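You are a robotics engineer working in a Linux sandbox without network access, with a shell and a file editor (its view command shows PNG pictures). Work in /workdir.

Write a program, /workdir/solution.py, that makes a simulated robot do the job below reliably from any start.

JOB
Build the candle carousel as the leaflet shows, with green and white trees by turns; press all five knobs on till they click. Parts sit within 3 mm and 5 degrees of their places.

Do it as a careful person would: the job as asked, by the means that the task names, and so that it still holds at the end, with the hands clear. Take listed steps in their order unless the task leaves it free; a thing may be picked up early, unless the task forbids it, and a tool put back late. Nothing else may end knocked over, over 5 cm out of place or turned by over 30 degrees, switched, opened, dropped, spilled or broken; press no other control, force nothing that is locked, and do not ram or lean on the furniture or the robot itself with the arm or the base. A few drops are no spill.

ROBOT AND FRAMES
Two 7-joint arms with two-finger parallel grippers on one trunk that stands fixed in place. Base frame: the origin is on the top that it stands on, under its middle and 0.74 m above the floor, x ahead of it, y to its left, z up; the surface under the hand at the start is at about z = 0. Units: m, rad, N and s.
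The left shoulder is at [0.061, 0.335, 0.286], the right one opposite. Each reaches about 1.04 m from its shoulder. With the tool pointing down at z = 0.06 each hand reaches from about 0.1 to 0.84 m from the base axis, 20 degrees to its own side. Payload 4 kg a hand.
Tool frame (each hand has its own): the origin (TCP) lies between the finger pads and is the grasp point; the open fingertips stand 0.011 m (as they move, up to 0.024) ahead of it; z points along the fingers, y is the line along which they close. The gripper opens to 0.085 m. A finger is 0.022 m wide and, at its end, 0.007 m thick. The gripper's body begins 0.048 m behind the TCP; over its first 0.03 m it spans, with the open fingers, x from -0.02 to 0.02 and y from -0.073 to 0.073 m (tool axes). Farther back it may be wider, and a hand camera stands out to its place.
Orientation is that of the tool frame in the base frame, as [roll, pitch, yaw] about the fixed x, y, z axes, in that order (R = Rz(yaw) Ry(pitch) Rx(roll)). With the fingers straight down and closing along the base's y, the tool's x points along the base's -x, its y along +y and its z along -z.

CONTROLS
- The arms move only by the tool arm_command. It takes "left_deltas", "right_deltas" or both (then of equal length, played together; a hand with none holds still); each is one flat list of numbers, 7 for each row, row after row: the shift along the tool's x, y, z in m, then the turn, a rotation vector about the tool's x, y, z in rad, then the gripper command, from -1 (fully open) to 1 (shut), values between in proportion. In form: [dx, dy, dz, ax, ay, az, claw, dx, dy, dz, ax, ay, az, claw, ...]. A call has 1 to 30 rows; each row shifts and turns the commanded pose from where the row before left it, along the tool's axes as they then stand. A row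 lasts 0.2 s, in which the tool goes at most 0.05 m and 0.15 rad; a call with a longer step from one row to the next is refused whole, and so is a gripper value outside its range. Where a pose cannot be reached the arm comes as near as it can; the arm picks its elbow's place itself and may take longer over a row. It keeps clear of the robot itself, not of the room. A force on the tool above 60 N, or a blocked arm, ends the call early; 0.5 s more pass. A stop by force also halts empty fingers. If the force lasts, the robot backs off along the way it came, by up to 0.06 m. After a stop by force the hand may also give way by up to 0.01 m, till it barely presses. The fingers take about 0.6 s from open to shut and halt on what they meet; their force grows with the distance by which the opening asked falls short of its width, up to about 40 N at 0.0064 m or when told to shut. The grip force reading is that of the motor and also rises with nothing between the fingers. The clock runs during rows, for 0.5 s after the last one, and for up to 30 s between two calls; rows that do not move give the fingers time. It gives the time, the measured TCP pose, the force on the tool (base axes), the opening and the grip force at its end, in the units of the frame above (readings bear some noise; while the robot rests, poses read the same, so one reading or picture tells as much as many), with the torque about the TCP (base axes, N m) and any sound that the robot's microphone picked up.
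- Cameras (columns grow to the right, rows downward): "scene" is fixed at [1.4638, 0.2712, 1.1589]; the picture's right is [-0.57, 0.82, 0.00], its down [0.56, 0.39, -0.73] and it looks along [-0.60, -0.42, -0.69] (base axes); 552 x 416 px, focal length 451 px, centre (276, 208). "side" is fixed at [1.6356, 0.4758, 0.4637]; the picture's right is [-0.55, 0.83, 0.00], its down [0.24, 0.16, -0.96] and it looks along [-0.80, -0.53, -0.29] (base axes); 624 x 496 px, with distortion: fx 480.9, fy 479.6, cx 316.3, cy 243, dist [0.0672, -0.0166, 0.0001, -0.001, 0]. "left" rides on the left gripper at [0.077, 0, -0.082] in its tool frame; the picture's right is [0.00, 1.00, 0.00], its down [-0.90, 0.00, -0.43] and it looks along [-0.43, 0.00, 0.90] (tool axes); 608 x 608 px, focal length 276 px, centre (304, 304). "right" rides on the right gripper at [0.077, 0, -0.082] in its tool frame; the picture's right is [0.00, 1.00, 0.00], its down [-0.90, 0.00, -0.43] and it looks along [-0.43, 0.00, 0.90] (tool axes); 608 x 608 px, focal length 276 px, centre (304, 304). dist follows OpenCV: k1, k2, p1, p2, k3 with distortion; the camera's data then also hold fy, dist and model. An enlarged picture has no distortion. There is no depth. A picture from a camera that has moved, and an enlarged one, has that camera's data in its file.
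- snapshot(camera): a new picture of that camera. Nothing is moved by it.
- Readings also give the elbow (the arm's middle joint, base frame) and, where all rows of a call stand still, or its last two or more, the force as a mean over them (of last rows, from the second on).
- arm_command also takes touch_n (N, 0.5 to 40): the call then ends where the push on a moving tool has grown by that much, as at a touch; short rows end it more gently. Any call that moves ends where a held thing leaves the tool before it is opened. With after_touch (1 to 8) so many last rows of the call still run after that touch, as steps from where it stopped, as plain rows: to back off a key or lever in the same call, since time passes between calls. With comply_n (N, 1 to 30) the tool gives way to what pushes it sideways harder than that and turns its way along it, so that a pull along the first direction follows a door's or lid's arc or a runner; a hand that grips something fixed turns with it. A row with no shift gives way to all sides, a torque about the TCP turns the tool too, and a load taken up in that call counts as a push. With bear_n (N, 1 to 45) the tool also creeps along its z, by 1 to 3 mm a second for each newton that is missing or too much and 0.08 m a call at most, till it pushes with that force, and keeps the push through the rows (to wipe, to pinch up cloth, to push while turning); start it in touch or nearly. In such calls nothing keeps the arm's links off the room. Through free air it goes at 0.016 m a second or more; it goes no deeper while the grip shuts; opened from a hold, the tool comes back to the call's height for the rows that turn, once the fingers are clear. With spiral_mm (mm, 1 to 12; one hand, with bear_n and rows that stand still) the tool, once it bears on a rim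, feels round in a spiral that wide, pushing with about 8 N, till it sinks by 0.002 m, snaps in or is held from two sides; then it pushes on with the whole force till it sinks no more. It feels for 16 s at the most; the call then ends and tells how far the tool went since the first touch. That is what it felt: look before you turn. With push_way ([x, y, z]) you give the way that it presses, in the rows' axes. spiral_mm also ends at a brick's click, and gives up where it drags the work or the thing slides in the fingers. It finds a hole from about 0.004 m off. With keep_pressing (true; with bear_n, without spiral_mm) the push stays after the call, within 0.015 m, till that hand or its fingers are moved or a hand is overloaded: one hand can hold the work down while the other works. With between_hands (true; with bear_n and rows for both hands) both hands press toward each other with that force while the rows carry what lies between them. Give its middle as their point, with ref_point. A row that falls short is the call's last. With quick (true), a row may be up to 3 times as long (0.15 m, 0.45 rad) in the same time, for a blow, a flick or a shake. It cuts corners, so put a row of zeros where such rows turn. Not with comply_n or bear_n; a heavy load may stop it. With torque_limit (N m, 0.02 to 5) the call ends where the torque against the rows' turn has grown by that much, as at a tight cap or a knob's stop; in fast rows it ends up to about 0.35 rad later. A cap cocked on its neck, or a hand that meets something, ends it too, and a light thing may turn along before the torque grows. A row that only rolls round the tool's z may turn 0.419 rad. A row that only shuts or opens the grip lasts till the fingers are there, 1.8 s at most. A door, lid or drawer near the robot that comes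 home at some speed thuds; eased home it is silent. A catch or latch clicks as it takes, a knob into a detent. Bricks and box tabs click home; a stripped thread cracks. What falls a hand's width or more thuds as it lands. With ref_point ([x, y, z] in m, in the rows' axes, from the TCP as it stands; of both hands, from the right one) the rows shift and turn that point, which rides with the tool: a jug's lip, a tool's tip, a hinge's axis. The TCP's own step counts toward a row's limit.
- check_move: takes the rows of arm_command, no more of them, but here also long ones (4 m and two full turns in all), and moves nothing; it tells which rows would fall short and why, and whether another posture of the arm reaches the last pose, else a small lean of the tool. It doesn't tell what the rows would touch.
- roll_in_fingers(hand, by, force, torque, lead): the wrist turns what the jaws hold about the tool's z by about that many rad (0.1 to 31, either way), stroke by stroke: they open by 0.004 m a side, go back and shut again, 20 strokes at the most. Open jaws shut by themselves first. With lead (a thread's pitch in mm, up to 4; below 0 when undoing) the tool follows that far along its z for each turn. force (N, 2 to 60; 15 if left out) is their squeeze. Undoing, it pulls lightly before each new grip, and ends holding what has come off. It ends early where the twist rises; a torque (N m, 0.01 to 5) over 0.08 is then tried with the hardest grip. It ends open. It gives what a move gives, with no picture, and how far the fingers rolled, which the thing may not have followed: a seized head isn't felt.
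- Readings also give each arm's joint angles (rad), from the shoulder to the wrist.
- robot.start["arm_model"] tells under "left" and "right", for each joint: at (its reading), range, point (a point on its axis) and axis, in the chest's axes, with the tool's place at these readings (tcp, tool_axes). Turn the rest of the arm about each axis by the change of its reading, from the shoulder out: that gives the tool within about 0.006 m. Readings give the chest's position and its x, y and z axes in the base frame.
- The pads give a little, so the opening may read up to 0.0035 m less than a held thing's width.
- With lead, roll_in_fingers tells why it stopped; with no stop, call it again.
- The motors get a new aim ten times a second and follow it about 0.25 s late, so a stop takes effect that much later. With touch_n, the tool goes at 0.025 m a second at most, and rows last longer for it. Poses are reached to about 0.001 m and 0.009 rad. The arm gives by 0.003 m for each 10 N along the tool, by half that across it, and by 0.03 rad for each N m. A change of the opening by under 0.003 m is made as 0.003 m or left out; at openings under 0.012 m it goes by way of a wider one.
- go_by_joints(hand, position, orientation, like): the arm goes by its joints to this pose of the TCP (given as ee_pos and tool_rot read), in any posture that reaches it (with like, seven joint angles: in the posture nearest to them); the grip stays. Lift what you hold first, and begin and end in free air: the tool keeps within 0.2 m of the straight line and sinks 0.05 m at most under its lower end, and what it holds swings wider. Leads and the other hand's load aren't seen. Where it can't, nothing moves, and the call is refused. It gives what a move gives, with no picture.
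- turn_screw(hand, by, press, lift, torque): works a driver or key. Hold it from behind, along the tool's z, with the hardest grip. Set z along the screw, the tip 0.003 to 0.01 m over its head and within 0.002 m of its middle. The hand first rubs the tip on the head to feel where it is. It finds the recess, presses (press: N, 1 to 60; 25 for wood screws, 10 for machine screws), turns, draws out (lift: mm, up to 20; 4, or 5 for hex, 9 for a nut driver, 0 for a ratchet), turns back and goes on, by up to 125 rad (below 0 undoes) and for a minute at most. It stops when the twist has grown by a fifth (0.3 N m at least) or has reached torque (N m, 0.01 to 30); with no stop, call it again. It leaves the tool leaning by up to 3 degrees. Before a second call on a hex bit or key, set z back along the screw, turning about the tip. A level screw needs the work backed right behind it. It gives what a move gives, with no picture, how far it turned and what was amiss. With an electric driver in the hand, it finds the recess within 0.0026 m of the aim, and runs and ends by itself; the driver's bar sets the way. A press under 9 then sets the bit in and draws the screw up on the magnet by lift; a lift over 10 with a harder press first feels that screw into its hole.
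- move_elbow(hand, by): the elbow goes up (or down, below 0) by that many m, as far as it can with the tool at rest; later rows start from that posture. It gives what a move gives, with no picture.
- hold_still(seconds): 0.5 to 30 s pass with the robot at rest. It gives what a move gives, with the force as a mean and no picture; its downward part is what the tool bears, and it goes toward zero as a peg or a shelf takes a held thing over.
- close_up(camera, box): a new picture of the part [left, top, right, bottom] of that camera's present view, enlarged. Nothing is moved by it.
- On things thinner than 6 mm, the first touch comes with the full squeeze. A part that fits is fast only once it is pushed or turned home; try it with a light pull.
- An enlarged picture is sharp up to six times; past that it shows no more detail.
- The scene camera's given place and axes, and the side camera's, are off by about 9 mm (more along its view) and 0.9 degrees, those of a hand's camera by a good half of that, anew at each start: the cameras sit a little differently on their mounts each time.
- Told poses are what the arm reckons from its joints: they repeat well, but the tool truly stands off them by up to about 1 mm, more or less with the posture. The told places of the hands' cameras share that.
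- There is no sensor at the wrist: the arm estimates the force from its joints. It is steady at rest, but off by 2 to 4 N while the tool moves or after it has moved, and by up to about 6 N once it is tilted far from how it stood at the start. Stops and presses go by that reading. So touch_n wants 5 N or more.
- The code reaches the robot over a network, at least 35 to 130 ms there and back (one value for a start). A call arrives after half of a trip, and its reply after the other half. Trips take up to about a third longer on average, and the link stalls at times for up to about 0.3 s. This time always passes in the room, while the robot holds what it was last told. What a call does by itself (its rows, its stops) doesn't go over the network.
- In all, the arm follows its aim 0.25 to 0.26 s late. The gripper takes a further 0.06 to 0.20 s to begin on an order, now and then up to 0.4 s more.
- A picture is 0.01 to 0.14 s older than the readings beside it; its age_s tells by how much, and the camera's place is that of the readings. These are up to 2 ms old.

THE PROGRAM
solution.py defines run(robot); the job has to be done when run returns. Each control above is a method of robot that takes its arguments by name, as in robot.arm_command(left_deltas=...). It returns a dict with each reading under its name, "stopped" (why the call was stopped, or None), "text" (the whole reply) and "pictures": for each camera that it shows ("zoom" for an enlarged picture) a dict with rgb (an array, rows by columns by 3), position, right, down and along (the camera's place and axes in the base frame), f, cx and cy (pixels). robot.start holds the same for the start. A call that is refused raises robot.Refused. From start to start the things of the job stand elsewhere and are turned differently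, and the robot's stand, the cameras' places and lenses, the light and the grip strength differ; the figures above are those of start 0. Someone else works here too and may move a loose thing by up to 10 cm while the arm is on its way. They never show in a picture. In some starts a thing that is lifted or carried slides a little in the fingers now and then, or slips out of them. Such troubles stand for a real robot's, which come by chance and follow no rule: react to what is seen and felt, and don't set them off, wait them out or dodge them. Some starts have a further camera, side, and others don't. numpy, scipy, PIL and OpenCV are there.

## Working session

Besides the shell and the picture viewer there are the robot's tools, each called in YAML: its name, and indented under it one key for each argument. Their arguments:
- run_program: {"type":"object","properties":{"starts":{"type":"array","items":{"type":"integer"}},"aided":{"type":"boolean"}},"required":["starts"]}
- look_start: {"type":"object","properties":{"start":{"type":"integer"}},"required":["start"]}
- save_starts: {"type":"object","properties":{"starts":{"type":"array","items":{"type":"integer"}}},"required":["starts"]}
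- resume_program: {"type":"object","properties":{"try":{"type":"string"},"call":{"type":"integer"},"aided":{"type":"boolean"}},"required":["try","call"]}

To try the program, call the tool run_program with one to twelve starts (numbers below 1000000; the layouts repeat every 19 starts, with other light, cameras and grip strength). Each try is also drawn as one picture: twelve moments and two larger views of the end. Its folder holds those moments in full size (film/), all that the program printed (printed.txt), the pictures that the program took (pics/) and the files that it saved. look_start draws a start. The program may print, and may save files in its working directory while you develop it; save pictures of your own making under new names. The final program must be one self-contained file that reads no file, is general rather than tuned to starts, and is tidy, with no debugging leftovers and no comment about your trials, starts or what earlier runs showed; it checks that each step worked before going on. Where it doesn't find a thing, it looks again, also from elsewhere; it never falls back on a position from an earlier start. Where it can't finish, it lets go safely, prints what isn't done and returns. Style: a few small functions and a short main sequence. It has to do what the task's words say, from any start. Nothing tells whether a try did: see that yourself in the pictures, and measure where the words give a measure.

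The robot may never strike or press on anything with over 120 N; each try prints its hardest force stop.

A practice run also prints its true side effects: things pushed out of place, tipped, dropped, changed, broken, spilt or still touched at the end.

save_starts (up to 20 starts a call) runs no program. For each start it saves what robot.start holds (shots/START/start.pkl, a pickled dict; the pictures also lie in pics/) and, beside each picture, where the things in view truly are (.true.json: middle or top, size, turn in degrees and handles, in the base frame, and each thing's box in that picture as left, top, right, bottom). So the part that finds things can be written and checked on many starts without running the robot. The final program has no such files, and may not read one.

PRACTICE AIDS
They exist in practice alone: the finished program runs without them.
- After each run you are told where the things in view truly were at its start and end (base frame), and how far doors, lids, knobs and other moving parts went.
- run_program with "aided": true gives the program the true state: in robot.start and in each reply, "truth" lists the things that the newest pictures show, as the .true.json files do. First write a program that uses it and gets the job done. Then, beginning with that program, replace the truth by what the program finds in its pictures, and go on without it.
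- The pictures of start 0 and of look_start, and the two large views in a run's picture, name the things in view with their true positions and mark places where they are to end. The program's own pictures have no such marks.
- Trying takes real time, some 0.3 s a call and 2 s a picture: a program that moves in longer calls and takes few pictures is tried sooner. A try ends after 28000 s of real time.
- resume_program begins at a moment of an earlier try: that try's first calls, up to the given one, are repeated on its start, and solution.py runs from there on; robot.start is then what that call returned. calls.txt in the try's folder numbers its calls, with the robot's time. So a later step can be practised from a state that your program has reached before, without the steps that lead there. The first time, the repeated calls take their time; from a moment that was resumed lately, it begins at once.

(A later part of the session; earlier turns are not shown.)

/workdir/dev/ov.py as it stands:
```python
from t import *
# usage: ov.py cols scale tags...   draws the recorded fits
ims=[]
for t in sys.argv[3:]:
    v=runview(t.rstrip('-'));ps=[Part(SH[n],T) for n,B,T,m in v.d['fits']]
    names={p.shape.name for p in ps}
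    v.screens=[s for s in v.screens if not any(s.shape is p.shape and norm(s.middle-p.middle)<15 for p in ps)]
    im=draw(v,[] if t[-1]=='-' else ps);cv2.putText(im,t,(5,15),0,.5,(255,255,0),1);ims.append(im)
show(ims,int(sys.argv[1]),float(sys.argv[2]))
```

run_program:
  starts: [19,22,25,27,28,30,32,33,34,36,37,26]
  aided: true

```text
start 19: the program ran to its end; ended at 1390 s after 703 calls; force stops 0; side effects: none; picture: runs/022_start19/film.png
truly, at the start (base frame, m): carousel base middle [0.624, -0.03, 0.017], turned 93.0 degrees; carousel turntable middle [0.545, 0.173, 0.084], turned 0.0 degrees; wooden tree middle [0.607, -0.405, 0.033], turned 0.0 degrees; carousel pillar middle [0.54, -0.405, 0.063], turned 0.0 degrees; carousel candle middle [0.74, -0.405, 0.015], turned 0.0 degrees; wooden tree middle [0.577, -0.275, 0.033], turned -51.0 degrees; carousel pillar middle [0.54, -0.338, 0.063], turned 0.0 degrees; carousel candle middle [0.74, -0.338, 0.015], turned 0.0 degrees; wooden tree middle [0.595, -0.341, 0.033], turned 171.0 degrees; carousel pillar middle [0.54, -0.272, 0.063], turned 0.0 degrees; carousel candle middle [0.74, -0.272, 0.015], turned 0.0 degrees; wooden tree middle [0.636, -0.246, 0.033], turned -103.0 degrees; carousel pillar middle [0.54, -0.205, 0.063], turned 0.0 degrees; carousel candle middle [0.74, -0.205, 0.015], turned 0.0 degrees; carousel roof middle [0.554, 0.327, 0.016], turned 90.0 degrees; carousel fan middle [0.69, 0.21, 0.018], turned 0.0 degrees
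truly, at the end (base frame, m): carousel base middle [0.624, -0.038, 0.017], turned 93.0 degrees; carousel turntable middle [0.624, -0.037, 0.097], turned 94.0 degrees; wooden tree middle [0.627, -0.07, 0.053], turned -132.0 degrees; carousel pillar middle [0.672, -0.08, 0.073], turned 123.0 degrees; carousel candle middle [0.629, -0.116, 0.025], turned 167.0 degrees; wooden tree middle [0.591, -0.039, 0.053], turned 120.0 degrees; carousel pillar middle [0.583, -0.085, 0.073], turned 3.0 degrees; carousel candle middle [0.547, -0.042, 0.025], turned 68.0 degrees; wooden tree middle [0.622, -0.004, 0.053], turned -96.0 degrees; carousel pillar middle [0.578, 0.005, 0.073], turned 3.0 degrees; carousel candle middle [0.619, 0.04, 0.025], turned -158.0 degrees; wooden tree middle [0.657, -0.035, 0.053], turned 171.0 degrees; carousel pillar middle [0.667, 0.01, 0.073], turned -26.0 degrees; carousel candle middle [0.703, -0.033, 0.025], turned -8.0 degrees; carousel roof middle [0.625, -0.037, 0.123], turned -176.0 degrees; carousel fan middle [0.624, -0.037, 0.154], turned -40.0 degrees
the turntable and its place are not both to be seen

start 22: the program ran to its end; ended at 1223 s after 632 calls; force stops 0; side effects: none; picture: runs/022_start22/film.png
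truly, at the start (base frame, m): carousel base middle [0.563, 0.072, 0.017], turned 82.0 degrees; carousel turntable middle [0.495, 0.273, 0.084], turned 0.0 degrees; wooden tree middle [0.557, -0.305, 0.033], turned 0.0 degrees; carousel pillar middle [0.49, -0.305, 0.063], turned 0.0 degrees; carousel candle middle [0.69, -0.305, 0.015], turned 0.0 degrees; wooden tree middle [0.552, -0.15, 0.033], turned 149.0 degrees; carousel pillar middle [0.49, -0.238, 0.063], turned 0.0 degrees; carousel candle middle [0.69, -0.238, 0.015], turned 0.0 degrees; wooden tree middle [0.545, -0.214, 0.033], turned 33.0 degrees; carousel pillar middle [0.49, -0.172, 0.063], turned 0.0 degrees; carousel candle middle [0.69, -0.172, 0.015], turned 0.0 degrees; wooden tree middle [0.557, -0.105, 0.033], turned 0.0 degrees; carousel pillar middle [0.49, -0.105, 0.063], turned 0.0 degrees; carousel candle middle [0.69, -0.105, 0.015], turned 0.0 degrees; carousel roof middle [0.504, 0.427, 0.016], turned 90.0 degrees; carousel fan middle [0.64, 0.31, 0.018], turned 0.0 degrees
truly, at the end (base frame, m): carousel base middle [0.563, 0.072, 0.017], turned 82.0 degrees; carousel turntable middle [0.563, 0.073, 0.097], turned 81.0 degrees; wooden tree middle [0.558, 0.041, 0.053], turned -144.0 degrees; carousel pillar middle [0.614, 0.11, 0.073], turned 112.0 degrees; carousel candle middle [0.641, 0.061, 0.025], turned -9.0 degrees; wooden tree middle [0.531, 0.078, 0.053], turned -39.0 degrees; carousel pillar middle [0.601, 0.021, 0.073], turned -68.0 degrees; carousel candle middle [0.552, -0.005, 0.025], turned -152.0 degrees; wooden tree middle [0.568, 0.105, 0.053], turned 132.0 degrees; carousel pillar middle [0.513, 0.034, 0.073], turned 82.0 degrees; carousel candle middle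 [0.486, 0.083, 0.025], turned 88.0 degrees; wooden tree middle [0.596, 0.067, 0.053], turned -83.0 degrees; carousel pillar middle [0.526, 0.122, 0.073], turned 143.0 degrees; carousel candle middle [0.574, 0.15, 0.025], turned -77.0 degrees; carousel roof middle [0.564, 0.072, 0.123], turned 82.0 degrees; carousel fan middle [0.564, 0.072, 0.154], turned -98.0 degrees
the roof is not where it was

start 25: the program ran to its end; ended at 1756 s after 879 calls; force stops 0; side effects: none; picture: runs/022_start25/film.png
truly, at the start (base frame, m): carousel base middle [0.623, 0.026, 0.017], turned 90.0 degrees; carousel turntable middle [0.545, 0.224, 0.084], turned -2.0 degrees; wooden tree middle [0.602, -0.356, 0.033], turned -1.0 degrees; carousel pillar middle [0.535, -0.355, 0.063], turned -1.0 degrees; carousel candle middle [0.735, -0.357, 0.015], turned -1.0 degrees; wooden tree middle [0.603, -0.222, 0.033], turned -1.0 degrees; carousel pillar middle [0.536, -0.288, 0.063], turned -1.0 degrees; carousel candle middle [0.736, -0.29, 0.015], turned -1.0 degrees; wooden tree middle [0.591, -0.304, 0.033], turned 131.0 degrees; carousel pillar middle [0.537, -0.221, 0.063], turned -1.0 degrees; carousel candle middle [0.737, -0.224, 0.015], turned -1.0 degrees; wooden tree middle [0.579, -0.173, 0.033], turned -116.0 degrees; carousel pillar middle [0.537, -0.155, 0.063], turned -1.0 degrees; carousel candle middle [0.738, -0.157, 0.015], turned -1.0 degrees; carousel roof middle [0.56, 0.378, 0.016], turned 88.0 degrees; carousel fan middle [0.692, 0.256, 0.018], turned -2.0 degrees
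truly, at the end (base frame, m): carousel base middle [0.623, 0.025, 0.017], turned 90.0 degrees; carousel turntable middle [0.623, 0.026, 0.097], turned 90.0 degrees; wooden tree middle [0.623, -0.007, 0.053], turned -134.0 degrees; carousel pillar middle [0.668, -0.019, 0.073], turned -75.0 degrees; carousel candle middle [0.623, -0.053, 0.025], turned 160.0 degrees; wooden tree middle [0.59, 0.026, 0.053], turned -135.0 degrees; carousel pillar middle [0.579, -0.019, 0.073], turned -2.0 degrees; carousel candle middle [0.545, 0.025, 0.025], turned 44.0 degrees; wooden tree middle [0.623, 0.058, 0.053], turned 176.0 degrees; carousel pillar middle [0.579, 0.07, 0.073], turned 134.0 degrees; carousel candle middle [0.623, 0.103, 0.025], turned 71.0 degrees; wooden tree middle [0.656, 0.026, 0.053], turned -116.0 degrees; carousel pillar middle [0.668, 0.07, 0.073], turned -61.0 degrees; carousel candle middle [0.701, 0.025, 0.025], turned -13.0 degrees; carousel roof middle [0.623, 0.025, 0.123], turned -1.0 degrees; carousel fan middle [0.623, 0.026, 0.154], turned -51.0 degrees
the candle slipped out of the fingers
the roof slipped out of the fingers
the top knob slipped out of the fingers
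the top knob does not go into its place

start 27: the program ran to its end; ended at 1357 s after 688 calls; force stops 0; side effects: none; picture: runs/022_start27/film.png
truly, at the start (base frame, m): carousel base middle [0.593, 0.007, 0.017], turned 87.0 degrees; carousel turntable middle [0.545, 0.223, 0.084], turned 0.0 degrees; wooden tree middle [0.607, -0.355, 0.033], turned 0.0 degrees; carousel pillar middle [0.54, -0.355, 0.063], turned 0.0 degrees; carousel candle middle [0.74, -0.355, 0.015], turned 0.0 degrees; wooden tree middle [0.581, -0.192, 0.033], turned 139.0 degrees; carousel pillar middle [0.54, -0.288, 0.063], turned 0.0 degrees; carousel candle middle [0.74, -0.288, 0.015], turned 0.0 degrees; wooden tree middle [0.582, -0.254, 0.033], turned -50.0 degrees; carousel pillar middle [0.54, -0.222, 0.063], turned 0.0 degrees; carousel candle middle [0.74, -0.222, 0.015], turned 0.0 degrees; wooden tree middle [0.628, -0.153, 0.033], turned 100.0 degrees; carousel pillar middle [0.54, -0.155, 0.063], turned 0.0 degrees; carousel candle middle [0.74, -0.155, 0.015], turned 0.0 degrees; carousel roof middle [0.554, 0.377, 0.016], turned 90.0 degrees; carousel fan middle [0.69, 0.26, 0.018], turned 0.0 degrees
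truly, at the end (base frame, m): carousel base middle [0.593, 0.007, 0.017], turned 87.0 degrees; carousel turntable middle [0.593, 0.007, 0.097], turned 86.0 degrees; wooden tree middle [0.591, -0.025, 0.053], turned -140.0 degrees; carousel pillar middle [0.639, 0.049, 0.073], turned -30.0 degrees; carousel candle middle [0.672, 0.003, 0.025], turned -3.0 degrees; wooden tree middle [0.56, 0.009, 0.053], turned -43.0 degrees; carousel pillar middle [0.635, -0.039, 0.073], turned 12.0 degrees; carousel candle middle [0.59, -0.071, 0.025], turned 147.0 degrees; wooden tree middle [0.595, 0.04, 0.053], turned 36.0 degrees; carousel pillar middle [0.547, -0.035, 0.073], turned 87.0 degrees; carousel candle middle [0.515, 0.011, 0.025], turned -97.0 degrees; wooden tree middle [0.626, 0.005, 0.053], turned -175.0 degrees; carousel pillar middle [0.551, 0.054, 0.073], turned 87.0 degrees; carousel candle middle [0.597, 0.085, 0.025], turned 74.0 degrees; carousel roof middle [0.593, 0.008, 0.123], turned -93.0 degrees; carousel fan middle [0.593, 0.007, 0.154], turned -93.0 degrees
the knob is not where it was
the fan and its place are not both to be seen

start 28: the program ran to its end; ended at 1100 s after 584 calls; force stops 0; side effects: none; picture: runs/022_start28/film.png
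truly, at the start (base frame, m): carousel base middle [0.59, 0.013, 0.017], turned 96.0 degrees; carousel turntable middle [0.545, 0.223, 0.084], turned 0.0 degrees; wooden tree middle [0.607, -0.355, 0.033], turned 0.0 degrees; carousel pillar middle [0.54, -0.355, 0.063], turned 0.0 degrees; carousel candle middle [0.74, -0.355, 0.015], turned 0.0 degrees; wooden tree middle [0.596, -0.234, 0.033], turned -38.0 degrees; carousel pillar middle [0.54, -0.288, 0.063], turned 0.0 degrees; carousel candle middle [0.74, -0.288, 0.015], turned 0.0 degrees; wooden tree middle [0.607, -0.288, 0.033], turned 0.0 degrees; carousel pillar middle [0.54, -0.222, 0.063], turned 0.0 degrees; carousel candle middle [0.74, -0.222, 0.015], turned 0.0 degrees; wooden tree middle [0.607, -0.155, 0.033], turned 0.0 degrees; carousel pillar middle [0.54, -0.155, 0.063], turned 0.0 degrees; carousel candle middle [0.74, -0.155, 0.015], turned 0.0 degrees; carousel roof middle [0.554, 0.377, 0.016], turned 90.0 degrees; carousel fan middle [0.69, 0.26, 0.018], turned 0.0 degrees
truly, at the end (base frame, m): carousel base middle [0.59, 0.013, 0.017], turned 96.0 degrees; carousel turntable middle [0.591, 0.013, 0.097], turned -175.0 degrees; wooden tree middle [0.557, 0.01, 0.053], turned 136.0 degrees; carousel pillar middle [0.639, -0.028, 0.073], turned -70.0 degrees; carousel candle middle [0.598, -0.065, 0.025], turned 174.0 degrees; wooden tree middle [0.594, -0.02, 0.053], turned -123.0 degrees; carousel pillar middle [0.551, -0.036, 0.073], turned 5.0 degrees; carousel candle middle [0.512, 0.005, 0.025], turned 52.0 degrees; wooden tree middle [0.624, 0.015, 0.053], turned -70.0 degrees; carousel pillar middle [0.542, 0.053, 0.073], turned 5.0 degrees; carousel candle middle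 [0.583, 0.091, 0.025], turned -164.0 degrees; wooden tree middle [0.587, 0.046, 0.053], turned 34.0 degrees; carousel pillar middle [0.631, 0.062, 0.073], turned -70.0 degrees; carousel candle middle [0.668, 0.021, 0.025], turned -9.0 degrees; carousel roof middle [0.59, 0.012, 0.123], turned 5.0 degrees; carousel fan middle [0.591, 0.013, 0.154], turned 7.0 degrees

start 30: the program ran to its end; ended at 1498 s after 728 calls; force stops 0; side effects: none; picture: runs/022_start30/film.png
truly, at the start (base frame, m): carousel base middle [0.606, 0.023, 0.017], turned 92.0 degrees; carousel turntable middle [0.545, 0.223, 0.084], turned 0.0 degrees; wooden tree middle [0.607, -0.355, 0.033], turned 0.0 degrees; carousel pillar middle [0.54, -0.355, 0.063], turned 0.0 degrees; carousel candle middle [0.74, -0.355, 0.015], turned 0.0 degrees; wooden tree middle [0.607, -0.222, 0.033], turned 0.0 degrees; carousel pillar middle [0.54, -0.288, 0.063], turned 0.0 degrees; carousel candle middle [0.74, -0.288, 0.015], turned 0.0 degrees; wooden tree middle [0.607, -0.288, 0.033], turned 0.0 degrees; carousel pillar middle [0.54, -0.222, 0.063], turned 0.0 degrees; carousel candle middle [0.74, -0.222, 0.015], turned 0.0 degrees; wooden tree middle [0.622, -0.138, 0.033], turned -131.0 degrees; carousel pillar middle [0.54, -0.155, 0.063], turned 0.0 degrees; carousel candle middle [0.74, -0.155, 0.015], turned 0.0 degrees; carousel roof middle [0.554, 0.377, 0.016], turned 90.0 degrees; carousel fan middle [0.69, 0.26, 0.018], turned 0.0 degrees
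truly, at the end (base frame, m): carousel base middle [0.606, 0.023, 0.017], turned 92.0 degrees; carousel turntable middle [0.606, 0.024, 0.097], turned 91.0 degrees; wooden tree middle [0.606, -0.01, 0.053], turned -133.0 degrees; carousel pillar middle [0.653, -0.02, 0.073], turned -43.0 degrees; carousel candle middle [0.608, -0.055, 0.025], turned 169.0 degrees; wooden tree middle [0.572, 0.023, 0.053], turned 122.0 degrees; carousel pillar middle [0.563, -0.023, 0.073], turned 2.0 degrees; carousel candle middle [0.528, 0.022, 0.025], turned 54.0 degrees; wooden tree middle [0.605, 0.056, 0.053], turned 76.0 degrees; carousel pillar middle [0.56, 0.067, 0.073], turned 137.0 degrees; carousel candle middle [0.604, 0.102, 0.025], turned 76.0 degrees; wooden tree middle [0.639, 0.024, 0.053], turned -69.0 degrees; carousel pillar middle [0.649, 0.069, 0.073], turned -44.0 degrees; carousel candle middle [0.685, 0.025, 0.025], turned -13.0 degrees; carousel roof middle [0.606, 0.023, 0.123], turned 2.0 degrees; carousel fan middle [0.606, 0.024, 0.154], turned 3.0 degrees
the turntable is not where it was
the turntable slipped out of the fingers

start 32: the program ran to its end; ended at 1106 s after 582 calls; force stops 0; side effects: none; picture: runs/022_start32/film.png
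truly, at the start (base frame, m): carousel base middle [0.601, -0.025, 0.017], turned 91.0 degrees; carousel turntable middle [0.545, 0.173, 0.084], turned 0.0 degrees; wooden tree middle [0.591, -0.405, 0.033], turned 0.0 degrees; carousel pillar middle [0.524, -0.404, 0.063], turned 0.0 degrees; carousel candle middle [0.724, -0.406, 0.015], turned 0.0 degrees; wooden tree middle [0.593, -0.293, 0.033], turned -53.0 degrees; carousel pillar middle [0.525, -0.338, 0.063], turned 0.0 degrees; carousel candle middle [0.725, -0.339, 0.015], turned 0.0 degrees; wooden tree middle [0.591, -0.338, 0.033], turned 0.0 degrees; carousel pillar middle [0.525, -0.271, 0.063], turned 0.0 degrees; carousel candle middle [0.725, -0.272, 0.015], turned 0.0 degrees; wooden tree middle [0.612, -0.187, 0.033], turned -168.0 degrees; carousel pillar middle [0.526, -0.204, 0.063], turned 0.0 degrees; carousel candle middle [0.726, -0.206, 0.015], turned 0.0 degrees; carousel roof middle [0.554, 0.327, 0.016], turned 90.0 degrees; carousel fan middle [0.69, 0.21, 0.018], turned 0.0 degrees
truly, at the end (base frame, m): carousel base middle [0.601, -0.025, 0.017], turned 91.0 degrees; carousel turntable middle [0.601, -0.025, 0.097], turned 90.0 degrees; wooden tree middle [0.601, -0.058, 0.053], turned -135.0 degrees; carousel pillar middle [0.647, -0.069, 0.073], turned 1.0 degrees; carousel candle middle [0.603, -0.104, 0.025], turned -174.0 degrees; wooden tree middle [0.567, -0.025, 0.053], turned 113.0 degrees; carousel pillar middle [0.558, -0.071, 0.073], turned 1.0 degrees; carousel candle middle [0.524, -0.027, 0.025], turned 81.0 degrees; wooden tree middle [0.601, 0.008, 0.053], turned 164.0 degrees; carousel pillar middle [0.556, 0.018, 0.073], turned 0.0 degrees; carousel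 candle middle [0.601, 0.053, 0.025], turned -9.0 degrees; wooden tree middle [0.633, -0.025, 0.053], turned -92.0 degrees; carousel pillar middle [0.645, 0.021, 0.073], turned -45.0 degrees; carousel candle middle [0.68, -0.023, 0.025], turned 8.0 degrees; carousel roof middle [0.601, -0.025, 0.123], turned 2.0 degrees; carousel fan middle [0.601, -0.025, 0.154], turned -132.0 degrees

start 33: the program ran to its end; ended at 1702 s after 820 calls; force stops 0; side effects: none; picture: runs/022_start33/film.png
truly, at the start (base frame, m): carousel base middle [0.549, 0.06, 0.017], turned 89.0 degrees; carousel turntable middle [0.495, 0.273, 0.084], turned 0.0 degrees; wooden tree middle [0.557, -0.305, 0.033], turned 0.0 degrees; carousel pillar middle [0.49, -0.305, 0.063], turned 0.0 degrees; carousel candle middle [0.69, -0.305, 0.015], turned 0.0 degrees; wooden tree middle [0.557, -0.172, 0.033], turned 0.0 degrees; carousel pillar middle [0.49, -0.238, 0.063], turned 0.0 degrees; carousel candle middle [0.69, -0.238, 0.015], turned 0.0 degrees; wooden tree middle [0.532, -0.214, 0.033], turned -45.0 degrees; carousel pillar middle [0.49, -0.172, 0.063], turned 0.0 degrees; carousel candle middle [0.69, -0.172, 0.015], turned 0.0 degrees; wooden tree middle [0.582, -0.116, 0.033], turned -6.0 degrees; carousel pillar middle [0.49, -0.105, 0.063], turned 0.0 degrees; carousel candle middle [0.69, -0.105, 0.015], turned 0.0 degrees; carousel roof middle [0.504, 0.427, 0.016], turned 90.0 degrees; carousel fan middle [0.64, 0.31, 0.018], turned 0.0 degrees
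truly, at the end (base frame, m): carousel base middle [0.549, 0.06, 0.017], turned 89.0 degrees; carousel turntable middle [0.549, 0.06, 0.097], turned 89.0 degrees; wooden tree middle [0.548, 0.026, 0.053], turned -123.0 degrees; carousel pillar middle [0.595, 0.104, 0.073], turned 89.0 degrees; carousel candle middle [0.627, 0.059, 0.025], turned 4.0 degrees; wooden tree middle [0.515, 0.06, 0.053], turned 179.0 degrees; carousel pillar middle [0.593, 0.015, 0.073], turned 89.0 degrees; carousel candle middle [0.548, -0.018, 0.025], turned -145.0 degrees; wooden tree middle [0.549, 0.093, 0.053], turned 17.0 degrees; carousel pillar middle [0.504, 0.016, 0.073], turned 90.0 degrees; carousel candle middle [0.471, 0.061, 0.025], turned 93.0 degrees; wooden tree middle [0.582, 0.059, 0.053], turned -82.0 degrees; carousel pillar middle [0.506, 0.105, 0.073], turned 89.0 degrees; carousel candle middle [0.55, 0.139, 0.025], turned -38.0 degrees; carousel roof middle [0.549, 0.06, 0.123], turned 89.0 degrees; carousel fan middle [0.549, 0.06, 0.154], turned -126.0 degrees
the top knob is not where it was
the top knob is not where it was
the top knob is not where it was
the top knob is not where it was
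the top knob is not where it was
the top knob is not where it was
stopped, as a step went amiss 6 times
not done: 1 x top knob

start 34: the program ran to its end; ended at 1086 s after 579 calls; force stops 0; side effects: none; picture: runs/022_start34/film.png
truly, at the start (base frame, m): carousel base middle [0.61, -0.024, 0.017], turned 87.0 degrees; carousel turntable middle [0.545, 0.173, 0.084], turned 0.0 degrees; wooden tree middle [0.598, -0.416, 0.033], turned 0.0 degrees; carousel pillar middle [0.531, -0.416, 0.063], turned 0.0 degrees; carousel candle middle [0.732, -0.416, 0.015], turned 0.0 degrees; wooden tree middle [0.583, -0.264, 0.033], turned 36.0 degrees; carousel pillar middle [0.532, -0.349, 0.063], turned 0.0 degrees; carousel candle middle [0.732, -0.349, 0.015], turned 0.0 degrees; wooden tree middle [0.606, -0.336, 0.033], turned -27.0 degrees; carousel pillar middle [0.532, -0.282, 0.063], turned 0.0 degrees; carousel candle middle [0.732, -0.282, 0.015], turned 0.0 degrees; wooden tree middle [0.618, -0.204, 0.033], turned 55.0 degrees; carousel pillar middle [0.532, -0.215, 0.063], turned 0.0 degrees; carousel candle middle [0.732, -0.216, 0.015], turned 0.0 degrees; carousel roof middle [0.554, 0.327, 0.016], turned 90.0 degrees; carousel fan middle [0.69, 0.21, 0.018], turned 0.0 degrees
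truly, at the end (base frame, m): carousel base middle [0.61, -0.024, 0.017], turned 87.0 degrees; carousel turntable middle [0.61, -0.023, 0.097], turned 86.0 degrees; wooden tree middle [0.609, -0.057, 0.053], turned -124.0 degrees; carousel pillar middle [0.653, -0.071, 0.073], turned -99.0 degrees; carousel candle middle [0.606, -0.102, 0.025], turned 167.0 degrees; wooden tree middle [0.577, -0.021, 0.053], turned -161.0 degrees; carousel pillar middle [0.564, -0.066, 0.073], turned -2.0 degrees; carousel candle middle [0.533, -0.018, 0.025], turned 58.0 degrees; wooden tree middle [0.612, 0.009, 0.053], turned 58.0 degrees; carousel pillar middle [0.569, 0.024, 0.073], turned -3.0 degrees; carousel candle middle [0.615, 0.054, 0.025], turned -13.0 degrees; wooden tree middle [0.643, -0.026, 0.053], turned 113.0 degrees; carousel pillar middle [0.658, 0.018, 0.073], turned -78.0 degrees; carousel candle middle [0.689, -0.028, 0.025], turned -6.0 degrees; carousel roof middle [0.611, -0.023, 0.123], turned 87.0 degrees; carousel fan middle [0.61, -0.023, 0.154], turned -95.0 degrees

start 36: the program ran to its end; ended at 1260 s after 622 calls; force stops 0; side effects: none; picture: runs/022_start36/film.png
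truly, at the start (base frame, m): carousel base middle [0.565, 0.062, 0.017], turned 96.0 degrees; carousel turntable middle [0.495, 0.273, 0.084], turned 0.0 degrees; wooden tree middle [0.557, -0.305, 0.033], turned 0.0 degrees; carousel pillar middle [0.49, -0.305, 0.063], turned 0.0 degrees; carousel candle middle [0.69, -0.305, 0.015], turned 0.0 degrees; wooden tree middle [0.557, -0.172, 0.033], turned 0.0 degrees; carousel pillar middle [0.49, -0.238, 0.063], turned 0.0 degrees; carousel candle middle [0.69, -0.238, 0.015], turned 0.0 degrees; wooden tree middle [0.567, -0.214, 0.033], turned 74.0 degrees; carousel pillar middle [0.49, -0.172, 0.063], turned 0.0 degrees; carousel candle middle [0.69, -0.172, 0.015], turned 0.0 degrees; wooden tree middle [0.526, -0.121, 0.033], turned -166.0 degrees; carousel pillar middle [0.49, -0.105, 0.063], turned 0.0 degrees; carousel candle middle [0.69, -0.105, 0.015], turned 0.0 degrees; carousel roof middle [0.504, 0.427, 0.016], turned 90.0 degrees; carousel fan middle [0.64, 0.31, 0.018], turned 0.0 degrees
truly, at the end (base frame, m): carousel base middle [0.565, 0.062, 0.017], turned 96.0 degrees; carousel turntable middle [0.564, 0.062, 0.097], turned -172.0 degrees; wooden tree middle [0.532, 0.058, 0.053], turned 143.0 degrees; carousel pillar middle [0.614, 0.022, 0.073], turned -69.0 degrees; carousel candle middle [0.573, -0.015, 0.025], turned -76.0 degrees; wooden tree middle [0.569, 0.029, 0.053], turned -81.0 degrees; carousel pillar middle [0.526, 0.013, 0.073], turned 7.0 degrees; carousel candle middle [0.487, 0.054, 0.025], turned 89.0 degrees; wooden tree middle [0.597, 0.067, 0.053], turned 127.0 degrees; carousel pillar middle [0.516, 0.101, 0.073], turned 7.0 degrees; carousel candle middle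 [0.556, 0.14, 0.025], turned 92.0 degrees; wooden tree middle [0.56, 0.095, 0.053], turned -54.0 degrees; carousel pillar middle [0.605, 0.111, 0.073], turned -55.0 degrees; carousel candle middle [0.643, 0.07, 0.025], turned 9.0 degrees; carousel roof middle [0.565, 0.062, 0.123], turned 6.0 degrees; carousel fan middle [0.565, 0.062, 0.154], turned 6.0 degrees
the turntable is not where it was

start 37: the program ran to its end; ended at 1083 s after 573 calls; force stops 0; side effects: none; picture: runs/022_start37/film.png
truly, at the start (base frame, m): carousel base middle [0.562, 0.014, 0.017], turned 96.0 degrees; carousel turntable middle [0.495, 0.223, 0.084], turned 0.0 degrees; wooden tree middle [0.562, -0.371, 0.033], turned 3.0 degrees; carousel pillar middle [0.495, -0.375, 0.063], turned 3.0 degrees; carousel candle middle [0.695, -0.365, 0.015], turned 3.0 degrees; wooden tree middle [0.529, -0.227, 0.033], turned -69.0 degrees; carousel pillar middle [0.492, -0.308, 0.063], turned 3.0 degrees; carousel candle middle [0.691, -0.298, 0.015], turned 3.0 degrees; wooden tree middle [0.558, -0.305, 0.033], turned 3.0 degrees; carousel pillar middle [0.488, -0.242, 0.063], turned 3.0 degrees; carousel candle middle [0.688, -0.231, 0.015], turned 3.0 degrees; wooden tree middle [0.531, -0.163, 0.033], turned -177.0 degrees; carousel pillar middle [0.485, -0.175, 0.063], turned 3.0 degrees; carousel candle middle [0.685, -0.165, 0.015], turned 3.0 degrees; carousel roof middle [0.504, 0.377, 0.016], turned 90.0 degrees; carousel fan middle [0.64, 0.26, 0.018], turned 0.0 degrees
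truly, at the end (base frame, m): carousel base middle [0.562, 0.014, 0.017], turned 96.0 degrees; carousel turntable middle [0.562, 0.014, 0.097], turned -175.0 degrees; wooden tree middle [0.529, 0.011, 0.053], turned 129.0 degrees; carousel pillar middle [0.612, -0.026, 0.073], turned 9.0 degrees; carousel candle middle [0.571, -0.063, 0.025], turned -119.0 degrees; wooden tree middle [0.565, -0.019, 0.053], turned -154.0 degrees; carousel pillar middle [0.523, -0.035, 0.073], turned 10.0 degrees; carousel candle middle [0.485, 0.006, 0.025], turned 105.0 degrees; wooden tree middle [0.594, 0.017, 0.053], turned -7.0 degrees; carousel pillar middle [0.513, 0.054, 0.073], turned 10.0 degrees; carousel candle middle [0.554, 0.093, 0.025], turned 92.0 degrees; wooden tree middle [0.558, 0.047, 0.053], turned -39.0 degrees; carousel pillar middle [0.602, 0.063, 0.073], turned -49.0 degrees; carousel candle middle [0.64, 0.023, 0.025], turned 16.0 degrees; carousel roof middle [0.562, 0.013, 0.123], turned 6.0 degrees; carousel fan middle [0.562, 0.014, 0.154], turned -30.0 degrees

start 26: the program ran to its end; ended at 1183 s after 621 calls; force stops 0; side effects: none; picture: runs/022_start26/film.png
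truly, at the start (base frame, m): carousel base middle [0.539, 0.067, 0.017], turned 81.0 degrees; carousel turntable middle [0.495, 0.273, 0.084], turned 0.0 degrees; wooden tree middle [0.557, -0.305, 0.033], turned 0.0 degrees; carousel pillar middle [0.49, -0.305, 0.063], turned 0.0 degrees; carousel candle middle [0.69, -0.305, 0.015], turned 0.0 degrees; wooden tree middle [0.53, -0.214, 0.033], turned 98.0 degrees; carousel pillar middle [0.49, -0.238, 0.063], turned 0.0 degrees; carousel candle middle [0.69, -0.238, 0.015], turned 0.0 degrees; wooden tree middle [0.559, -0.258, 0.033], turned -8.0 degrees; carousel pillar middle [0.49, -0.172, 0.063], turned 0.0 degrees; carousel candle middle [0.69, -0.172, 0.015], turned 0.0 degrees; wooden tree middle [0.551, -0.095, 0.033], turned -80.0 degrees; carousel pillar middle [0.49, -0.105, 0.063], turned 0.0 degrees; carousel candle middle [0.69, -0.105, 0.015], turned 0.0 degrees; carousel roof middle [0.504, 0.427, 0.016], turned 90.0 degrees; carousel fan middle [0.64, 0.31, 0.018], turned 0.0 degrees
truly, at the end (base frame, m): carousel base middle [0.539, 0.067, 0.017], turned 81.0 degrees; carousel turntable middle [0.539, 0.067, 0.097], turned -9.0 degrees; wooden tree middle [0.534, 0.035, 0.053], turned -114.0 degrees; carousel pillar middle [0.59, 0.105, 0.073], turned 126.0 degrees; carousel candle middle [0.616, 0.055, 0.025], turned -9.0 degrees; wooden tree middle [0.571, 0.063, 0.053], turned 76.0 degrees; carousel pillar middle [0.576, 0.016, 0.073], turned 81.0 degrees; carousel candle middle [0.528, -0.01, 0.025], turned -139.0 degrees; wooden tree middle [0.543, 0.1, 0.053], turned 138.0 degrees; carousel pillar middle [0.488, 0.03, 0.073], turned 81.0 degrees; carousel candle middle [0.462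, 0.079, 0.025], turned 77.0 degrees; wooden tree middle [0.506, 0.072, 0.053], turned 132.0 degrees; carousel pillar middle [0.501, 0.118, 0.073], turned 82.0 degrees; carousel candle middle [0.551, 0.145, 0.025], turned -47.0 degrees; carousel roof middle [0.538, 0.067, 0.123], turned -9.0 degrees; carousel fan middle [0.539, 0.067, 0.154], turned -143.0 degrees
the knob is not where it was
```

```bash
cd /workdir; for s in 19 22 25 27 28 30 32 33 34 36 37 26; do echo "== $s: snaps $(grep -c "snap" runs/022_start$s/log.txt)"; ./ev 022 $s | grep -v "heard 'snap'" | head -30; done
```

```text
== 19: snaps 5
PRINT the turntable and its place are not both to be seen
 POSE 20s v027 turntable m 0.50 [494.3 211.1 14] tilt 2 dir 5 TRUE err [-1 1.3 -0] tilt 2
 POSE 13s v030 roof m 0.82 [539.9 274.9 6] tilt 0 dir -34 TRUE err [-1.1 0.9 0] tilt 0
 POSE 11s v033 fan m 0.79 [689.2 174.9 6.1] tilt 0 dir -64 TRUE err [-0.8 0.9 0.1] tilt 0
 POSE 6s v036 top knob m 0.48 [693 285.4 17.8] tilt 111.8 dir -135 
 POSE 3s v105 top knob m 0.45 [647.7 248.6 17.8] tilt 111.8 dir -70 
real 2375.7625784873962
== 22: snaps 5
PRINT the roof is not where it was
 POSE 15s v067 roof m 0.74 [533.1 436.7 6.1] tilt 0 dir -79 TRUE err [0.1 -0.3 0.1] tilt 0
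real 2163.031000852585
== 25: snaps 5
 POSE 16s v075 roof m 0.78 [560 378.6 6] tilt 0 dir -10 TRUE err [-0 -0.4 0] tilt 0
 POSE 4s v109 top knob m 0.57 [738.6 294.3 17.6] tilt 111.6 dir 153 
 POSE 3s v114 top knob m 0.57 [709.5 255.2 17.9] tilt 111.8 dir -72 
PRINT the top knob does not go into its place
real 2964.716185092926
== 27: snaps 5
PRINT the knob is not where it was
 POSE 4s v071 knob m 0.61 [631 -283.3 6] tilt 0 dir -23 
PRINT the fan and its place are not both to be seen
real 2362.8451025485992
== 28: snaps 5
real 2074.980383872986
== 30: snaps 5
PRINT the turntable is not where it was
 POSE 21s v025 turntable m 0.58 [542.7 253.9 6] tilt 0.1 dir -32 TRUE err [-0.2 -0.1 0] tilt 0
 POSE 4s v034 top knob m 0.53 [636.9 398.5 17.9] tilt 112.4 dir -36 
 POSE 16s v039 turntable m 0.18 [556.4 39 0.6] tilt 12.7 dir -22 TRUE err [-33.7 -21.4 -29.3] tilt 19
 POSE 15s v042 turntable m 0.46 [606.2 28.6 32.9] tilt 19.2 dir 90 TRUE err [0.4 0.3 0.5] tilt 19
 POSE 3s v110 top knob m 0.57 [589.6 375.7 18] tilt 111.7 dir -67 
real 2520.194402694702
== 32: snaps 5
real 1979.0741484165192
== 33: snaps 4
PRINT the top knob is not where it was
PRINT the top knob is not where it was
PRINT the top knob is not where it was
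PRINT the top knob is not where it was
PRINT the top knob is not where it was
PRINT the top knob is not where it was
PRINT stopped as a step went amiss 6 times
PRINT not done: 1 x top knob
real 2646.6041696071625
== 34: snaps 5
real 1937.4179389476776
== 36: snaps 5
PRINT the turntable is not where it was
 POSE 34s v025 turntable m 0.57 [492.9 302.8 6.1] tilt 0.1 dir -37 TRUE err [-0.1 -0.3 0.1] tilt 0
real 2274.669177532196
== 37: snaps 5
real 2012.3464691638947
== 26: snaps 5
PRINT the knob is not where it was
 POSE 4s v079 knob m 0.59 [527.4 -266 6] tilt 0 dir -21 
real 2064.6611320972443
```

```bash
cd /workdir; ./lg 022 33 "CHOOSE top knob" 14 230; grep -n "top knob" runs/022_start33/log.txt | grep -v PRINT | cut -c1-200 | head -12
```

```text
CHOOSE top knob goal [548.1 58.8 166] tilt 0 dir -80 yaw -81.2 None 0.5s
CHOOSE top knob goal [676 351.8 6.1] tilt 0 dir 0 yaw -68.8 None 0.5s
CHOOSE top knob goal [676 351.8 6.1] tilt 0 dir 0 yaw 68.8 None 0.5s
CHOOSE top knob goal [676 351.8 6.1] tilt 0 dir 0 yaw 0 None 0.5s
CHOOSE top knob goal [639.6 -111.7 6] tilt 0 dir 0 yaw -68.8 None 0.5s
CHOOSE top knob goal [639.6 -111.7 6] tilt 0 dir 0 yaw 68.8 None 0.5s
CHOOSE top knob goal [639.6 -111.7 6] tilt 0 dir 0 yaw 0 None 0.5s
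CHOOSE top knob goal [608.1 450.7 9.2] tilt 20 dir -69 yaw -68.8 None 0.5s
CHOOSE top knob goal [606.1 428.8 9.2] tilt 20 dir 69 yaw 68.8 None 0.5s
CHOOSE top knob goal [628.7 357.8 9.2] tilt 20 dir 0 yaw 0 None 0.5s
CHOOSE top knob goal [488.1 252.7 9.1] tilt 20 dir -69 yaw -68.8 None 0.5s
CHOOSE top knob goal [667.7 -110.6 9.1] tilt 20 dir 69 yaw 68.8 None 0.5s
CHOOSE top knob goal [470.7 279.8 9.1] tilt 20 dir 0 yaw 0 None 0.5s
CHOOSE top knob goal [628.7 371.3 18.1] tilt 111 dir -69 yaw 111.2 ('left' '[676.7 415.9 15.1] tilt 90 dir -167 yaw -167' 'grasp' '[672.1 414.9 32.6] [12.7 0 -10]') 0.4s
197:    search 1.7s v034 top knob m 0.48 tint 1.00 [676.7, 415.9, 15.1] tilt 90.0 dir -167 yaw -167.0 moved [0.0, 0.0, 0.0] 
838:CHOOSE top knob goal [548.1, 58.8, 166.0] tilt 0.0 dir -80 yaw -81.2 None 0.5s
839:CHOOSE top knob goal [676.0, 351.8, 6.1] tilt 0.0 dir 0 yaw -68.8 None 0.5s
840:CHOOSE top knob goal [676.0, 351.8, 6.1] tilt 0.0 dir 0 yaw 68.8 None 0.5s
841:CHOOSE top knob goal [676.0, 351.8, 6.1] tilt 0.0 dir 0 yaw 0.0 None 0.5s
842:CHOOSE top knob goal [639.6, -111.7, 6.0] tilt 0.0 dir 0 yaw -68.8 None 0.5s
843:CHOOSE top knob goal [639.6, -111.7, 6.0] tilt 0.0 dir 0 yaw 68.8 None 0.5s
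844:CHOOSE top knob goal [639.6, -111.7, 6.0] tilt 0.0 dir 0 yaw 0.0 None 0.5s
845:CHOOSE top knob goal [608.1, 450.7, 9.2] tilt 20.0 dir -69 yaw -68.8 None 0.5s
846:CHOOSE top knob goal [606.1, 428.8, 9.2] tilt 20.0 dir 69 yaw 68.8 None 0.5s
847:CHOOSE top knob goal [628.7, 357.8, 9.2] tilt 20.0 dir 0 yaw 0.0 None 0.5s
848:CHOOSE top knob goal [488.1, 252.7, 9.1] tilt 20.0 dir -69 yaw -68.8 None 0.5s
```

```bash
cd /workdir; ./lg 022 19 "CHOOSE turntable" 42 250
```

```text
CHOOSE turntable goal [623.3 -29.7 19] tilt 0 dir -65 yaw 3.4 ('left' '[543.8 173.9 6] tilt 0.1 dir -32 yaw 89.9' 'grasp' '[542.1 174.9 130.9] [-30.1 0 4.9]') 0.9s
 l t230 1 [470.4 429.9 370.1] [0 0 0.3] err [0.1 -0.1 -0.1] F [0.1 0 -1] w 18.8 by reach_around
 r t231 1 [542.5 -306.3 319.3] [2.8 0.3 11.8] err [-0.3 0.1 -0.3] F [-0.6 0.4 -0.1] w 85.1 by fly
 r t234 10 [469.5 -430.1 370.1] [-0.1 -0.2 -0.2] err [-0.5 -0.1 0.1] F [-0.2 0.4 1.7] w 85.1 by fly
 r t235 4 [470.2 -429.9 370.5] [-0.1 0 0.2] err [0.2 0.1 0.5] F [-0.2 0.3 1.8] w 85.1 by fly
 l t236 1 [470.4 429.9 370.1] [0 0 0.3] err [0 0 0] F [0 0 -0.9] w 18.8 by fly
 l t243 30 [537.5 188.9 196.8] [-28.6 0.1 4.7] err [-0.6 -0.2 -1.5] F [-0.4 -0.7 -2.5] w 18.8 by fly
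 l t244 1 [540.8 175 197.6] [-30.1 0.1 4.7] err [-0.7 0.3 0.8] F [-0.6 0.3 -2.1] w 18.8 by fly
 l t246 6 [542.3 174.8 145.9] [-30.1 -0.1 5.2] err [0.2 -0.1 0] F [0.1 0.1 -1.3] w 18.8 by fly
v020 left by reach_around zoom 1.5 real 460 MB 242
 locate v020 turntable m 0.57 tint 1.00 [544.1 174 6.1] tilt 0.1 dir -43 yaw 90 moved [0.3 0.1 0] TRUE err [-0.8 0.9 0.1] tilt 0 yaw 0
 l t247 3 [542.9 175.1 138.2] [-30.1 0 4.7] err [0.4 0.2 0.3] F [-0.2 1 -1.2] w 18.8 by reach_around
 l t249 5 {'touch_n': 6} [542.4 174.9 130.4] [-30.1 0 4.7] err [-0.1 0 -0.5] F [1.5 1.6 -1.9] w 18.8 by lower
 l t250 1 [542.4 175 130.3] [-30.1 -0.1 5.2] err [0 0.1 -0.1] F [-0.1 0.3 -2.1] w 8.7 by reach_around
 l t251 2 [541.9 175.2 149.3] [-30.1 -0.1 5.2] err [-0.5 0.2 1] F [-0.9 1 -2.4] w 9.1 by fly
 l t255 15 [621.6 -29.3 178.4] [-27 0.4 5.2] err [0.2 -0.6 -1.8] F [-0.3 1.3 -1.3] w 8.7 by fly
 l t256 4 [621.4 -28.9 180.5] [-26.5 -0.2 5.1] err [0 -0.2 0.3] F [-0.5 0.5 -1.8] w 8.7 by fly
v021 left by sight zoom 2.3 real 480 MB 242
 held v021 turntable m 0.07 tint 1.00 [622.4 -29.2 45.4] tilt 0.5 dir -40 yaw 93.3 moved [-0.3 0.8 -10.9] TRUE err [18 -10.7 1.4] tilt 31 yaw 26
 refit v021 base m 0.61 tint 0.00 [623.6 -36.5 0] tilt 0 dir -66 yaw 3.1 moved [0.3 -6.8 0] TRUE err [-0.4 1.5 0] tilt 0 yaw 93
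v022 left by sight zoom 1.6 real 483 MB 242
 held v022 turntable m 0.09 tint 1.00 [623.2 -29.6 35.7] tilt 0.2 dir -68 yaw 93.4 moved [0.8 -0.4 -9.7] TRUE err [18.3 -10.9 -8.3] tilt 31 yaw 26
 refit v022 base m 0.61 tint 0.00 [623.5 -36.5 0] tilt 0 dir -63 yaw 3.2 moved [-0.1 0 0] TRUE err [-0.5 1.5 0] tilt 0 yaw 93
PRINT the turntable and its place are not both to be seen
 l t258 1 [621.3 -28.8 191.4] [-26.5 -0.2 5.1] err [-0.1 0.1 0.5] F [0.3 0.5 -3.1] w 8.7 by fly
 l t262 15 [541.4 174.7 169.2] [-29.6 -0.4 5.4] err [-1 -0.5 0.3] F [-1.1 1.7 -1.7] w 8.7 by fly
 l t263 4 [542.4 175.7 165.6] [-30.1 -0.3 4.9] err [0 0.5 -0.3] F [-0.8 0.4 -1.8] w 8.7 by fly
 l t264 4 {'touch_n': 6} [543.2 174.9 162.5] [-30.1 -0.4 5.5] err [0.8 -0.3 -0.4] F [0.3 0 -2.4] w 8.7 by lower
 l t267 12 {'touch_n': 6} [543 174.5 157.2] [-30.1 -0.2 5.1] err [0.6 -0.7 6.8] F [-1.3 -0.2 -1.2] w 8.7 stopped in row 8 (left hand): touch; cmd now lies on the row's line as far along as the tool got by lower
 l t268 1 [542.4 175.5 157.4] [-30.1 -0.2 5.1] err [-0.6 1 0.2] F [-0.6 0.5 -2.2] w 18.8 by back_off
 l t269 4 [542.7 174.9 172] [-30.1 -0.2 5.1] err [0.3 -0.6 -0.4] F [0 1.5 -2.8] w 18.8 by back_off
 l t270 2 [542.4 175.1 205.7] [-30.1 -0.2 5.1] err [-0.3 0.2 1] F [-0.2 0.8 -1.4] w 18.8 by fly
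 l t274 19 [488 299.9 461.4] [-90 0.2 20.1] err [-0.2 0.6 0.2] F [1.7 1.2 -3.1] w 18.8 by fly
 l t276 4 [488.5 298.9 460.6] [-90 -0.2 19.7] err [0.3 -0.4 -0.6] F [1 1.1 -2.1] w 18.8 by fly
 l t277 1 [488.5 298.8 460.2] [-90.2 -0.4 20] err [0 -0.1 -0.4] F [-0.6 0.8 -3.4] w 84.7 by look_from
v023 left by look_from zoom 1 real 516 MB 242
 search 5.8s v023 leaflet m 0.07 tint 0.48 [706.5 223.1 0] tilt 0 dir 145 yaw -37.2 
 search 2.0s v023 large tray m 0.59 tint 0.91 [623.3 212.2 0] tilt 0 dir 47 yaw 7.1 
 search 2.4s v023 small tray m 0.11 tint 0.47 [635.1 205.5 0] tilt 0 dir 128 yaw 6.9 
 l t284 1 [488.5 298.8 460.2] [-90.2 -0.4 20] err [0 0 0] F [-0.5 0.9 -3.4] w 84.7 by fly
 l t288 14 [469.7 429.8 376.8] [0.2 -0.1 -0.1] err [-0.3 -0.2 0.4] F [1.3 -0.4 -2] w 84.7 by fly
 l t289 4 [470.7 430.1 370.2] [0.1 0 -0.1] err [0.7 0.1 0.2] F [-0.2 -0.6 -0.6] w 84.7 by fly
```

```bash
cd /workdir/dev; python3 ov.py 3 0.7 022.19/v020- 022.19/v021- 022.19/v023-; grep -n "" ../runs/022_start19/calls.txt | sed -n '1,3p;118,140p' | cut -c1-200
```

```text
1:1 1.8 s arm_command
2:2 4.0 s arm_command
3:3 10.9 s go_by_joints
118:118 264.4 s arm_command
119:119 266.6 s arm_command
120:120 267.5 s arm_command
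121:121 268.9 s arm_command
122:122 270.0 s arm_command
123:123 274.4 s arm_command
124:124 275.8 s arm_command
125:125 277.2 s arm_command
126:126 277.3 s snapshot
127:127 284.2 s arm_command
128:128 287.5 s arm_command
129:129 288.9 s arm_command
130:130 289.8 s arm_command
131:131 293.4 s arm_command
132:132 294.8 s arm_command
133:133 294.9 s snapshot
134:134 301.3 s arm_command
135:135 306.5 s arm_command
136:136 307.8 s arm_command
137:137 307.9 s close_up
138:138 311.3 s arm_command
139:139 316.6 s arm_command
140:140 318.0 s arm_command
```

View /workdir/pics/m.png

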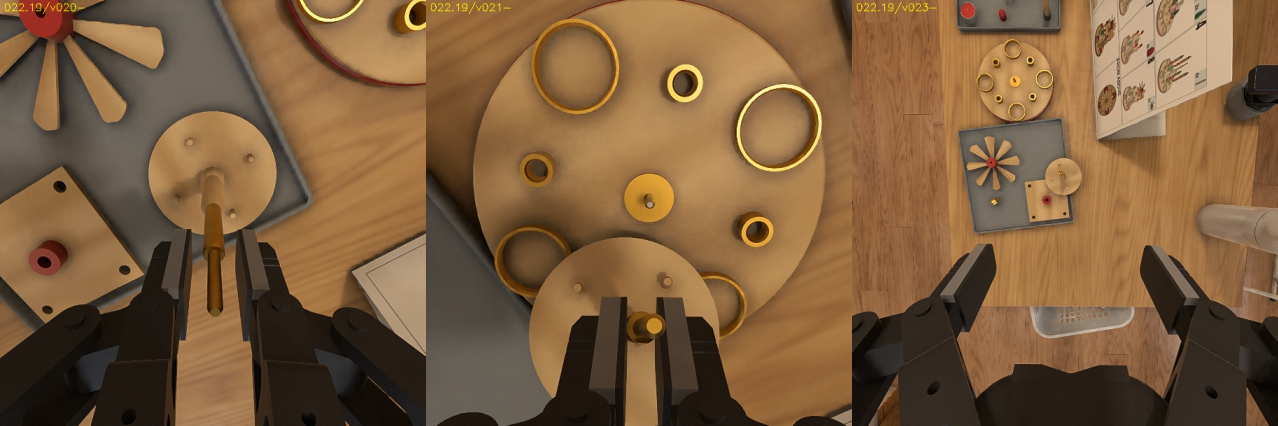

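```bash
cd /workdir; grep -n "large tray" runs/022_start19/log.txt | cut -c1-170; sed -n '100,118p' runs/022_start19/calls.txt; cat runs/022_start19/printed.txt | tail -5; ls runs/022_start19/film; ./lg 022 30 "CHOOSE turntable" 200 230 | grep -B12 -A3 SLIP
```

```text
78:    search 2.9s v015 large tray m 0.59 tint 1.00 [627.4, 256.8, -0.0] tilt 0.0 dir -55 yaw 0.4 moved [0.0, 0.0, 0.0] 
88:    search 3.5s v016 large tray m 0.18 tint 0.58 [649.2, -313.5, -0.0] tilt 0.0 dir -12 yaw 0.1 moved [0.0, 0.0, 0.0] 
104:    locate v018 large tray m 0.60 tint 1.00 [628.8, 256.4, 0.1] tilt 0.0 dir -145 yaw 0.0 moved [1.4, -0.4, 0.1] 
170:    search 2.0s v023 large tray m 0.59 tint 0.91 [623.3, 212.2, 0.0] tilt 0.0 dir 47 yaw 7.1 moved [0.0, 0.0, 0.0] 
180:    search 1.8s v024 large tray m 0.17 tint 0.58 [648.5, -313.7, -0.0] tilt 0.0 dir -2 yaw 0.0 moved [0.0, 0.0, 0.0] 
196:    locate v026 large tray m 0.56 tint 0.90 [624.0, 212.5, 0.1] tilt 0.0 dir 177 yaw 7.0 moved [0.6, 0.3, 0.1] 
100 233.8 s arm_command
101 235.2 s arm_command
102 236.2 s arm_command
103 243.0 s arm_command
104 243.7 s arm_command
105 245.5 s arm_command
106 245.7 s close_up
107 247.1 s arm_command
108 248.7 s arm_command
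109 249.7 s arm_command
110 251.0 s arm_command
111 254.6 s arm_command
112 256.0 s arm_command
113 256.0 s close_up
114 256.7 s close_up
115 258.1 s arm_command
116 261.7 s arm_command
117 263.1 s arm_command
118 264.4 s arm_command
the turntable and its place are not both to be seen
00_0s.png
01_47s.png
02_89s.png
03_133s.png
04_193s.png
05_306s.png
06_450s.png
07_635s.png
08_869s.png
09_1020s.png
10_1194s.png
11_1390s.png
 r t376 1 [545.2 -266.2 325.3] [7.5 -0.2 11.4] err [-0.3 0.2 -0.1] F [0 -0.1 -1.2] w 85.3 by fly
 r t379 13 [470.7 -430.4 370.3] [0 0.3 -0.1] err [0.7 -0.4 0.3] F [-0.4 2.1 -0.9] w 85.3 by fly
 r t380 4 [469.8 -429.2 369.8] [0 -0.1 0.2] err [-0.2 0.8 -0.2] F [0.5 1.4 -1.2] w 85.3 by fly
 l t381 1 [470 429.7 369.6] [0.1 0.1 -0.2] err [-0.1 0 -0.1] F [-0.8 2.1 0.3] w 19.7 by fly
 l t386 23 [542.1 253.8 197.4] [75.1 0.1 0] err [-0.7 -0.1 -0.6] F [-1.2 1 -0.7] w 19.7 by fly
 l t388 7 [542.3 253.9 140.7] [75.1 0.1 0] err [-0.5 0 -0.3] F [-1.1 0.3 0.9] w 19.7 by fly
v029 left by reach_around zoom 1.5 real 694 MB 361
 locate v029 turntable m 0.59 tint 1.00 [542.5 254.1 6.1] tilt 0 dir 9 yaw 0.1 moved [-0.2 0.1 0] TRUE err [-0.4 0.1 0.1] tilt 0 yaw 0
 l t390 3 [543.5 253.9 133.6] [75.1 0.1 0] err [0.9 -0.2 0.5] F [-1.4 0.7 0.8] w 19.7 by reach_around
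 l t391 5 {'touch_n': 6} [542.9 254.6 125.9] [75.1 0.1 0] err [0.3 0.5 -0.2] F [-1.5 0.3 0.5] w 19.7 by lower
 l t393 1 [542.9 254.6 125.8] [75.1 0.1 0] err [0 0 -0.1] F [-1.5 0.4 0.5] w 8.7 by reach_around
 l t394 1 [542.1 254.6 143.2] [75.1 0.2 0] err [-0.8 0 -0.5] F [-1.7 0.2 -1] w 8.7 by fly
 SLIP at [605.7 22.5 176.1] [-103.3 0 0.2] stopped in row 26 (left hand): the held thing left the tool; the commanded pose is now the measured one
PRINT the turntable slipped out of the fingers
 l t401 5 [605.8 22.8 248.6] [-103.2 0.1 0.2] err [0.1 0.3 0.2] F [0 0.7 -0.5] w 0 by fly
 l t408 30 [506.9 257.7 417.2] [-92.5 -0.1 16.5] err [0.8 0 0.3] F [0 0.9 -1.1] w 0 by fly
```

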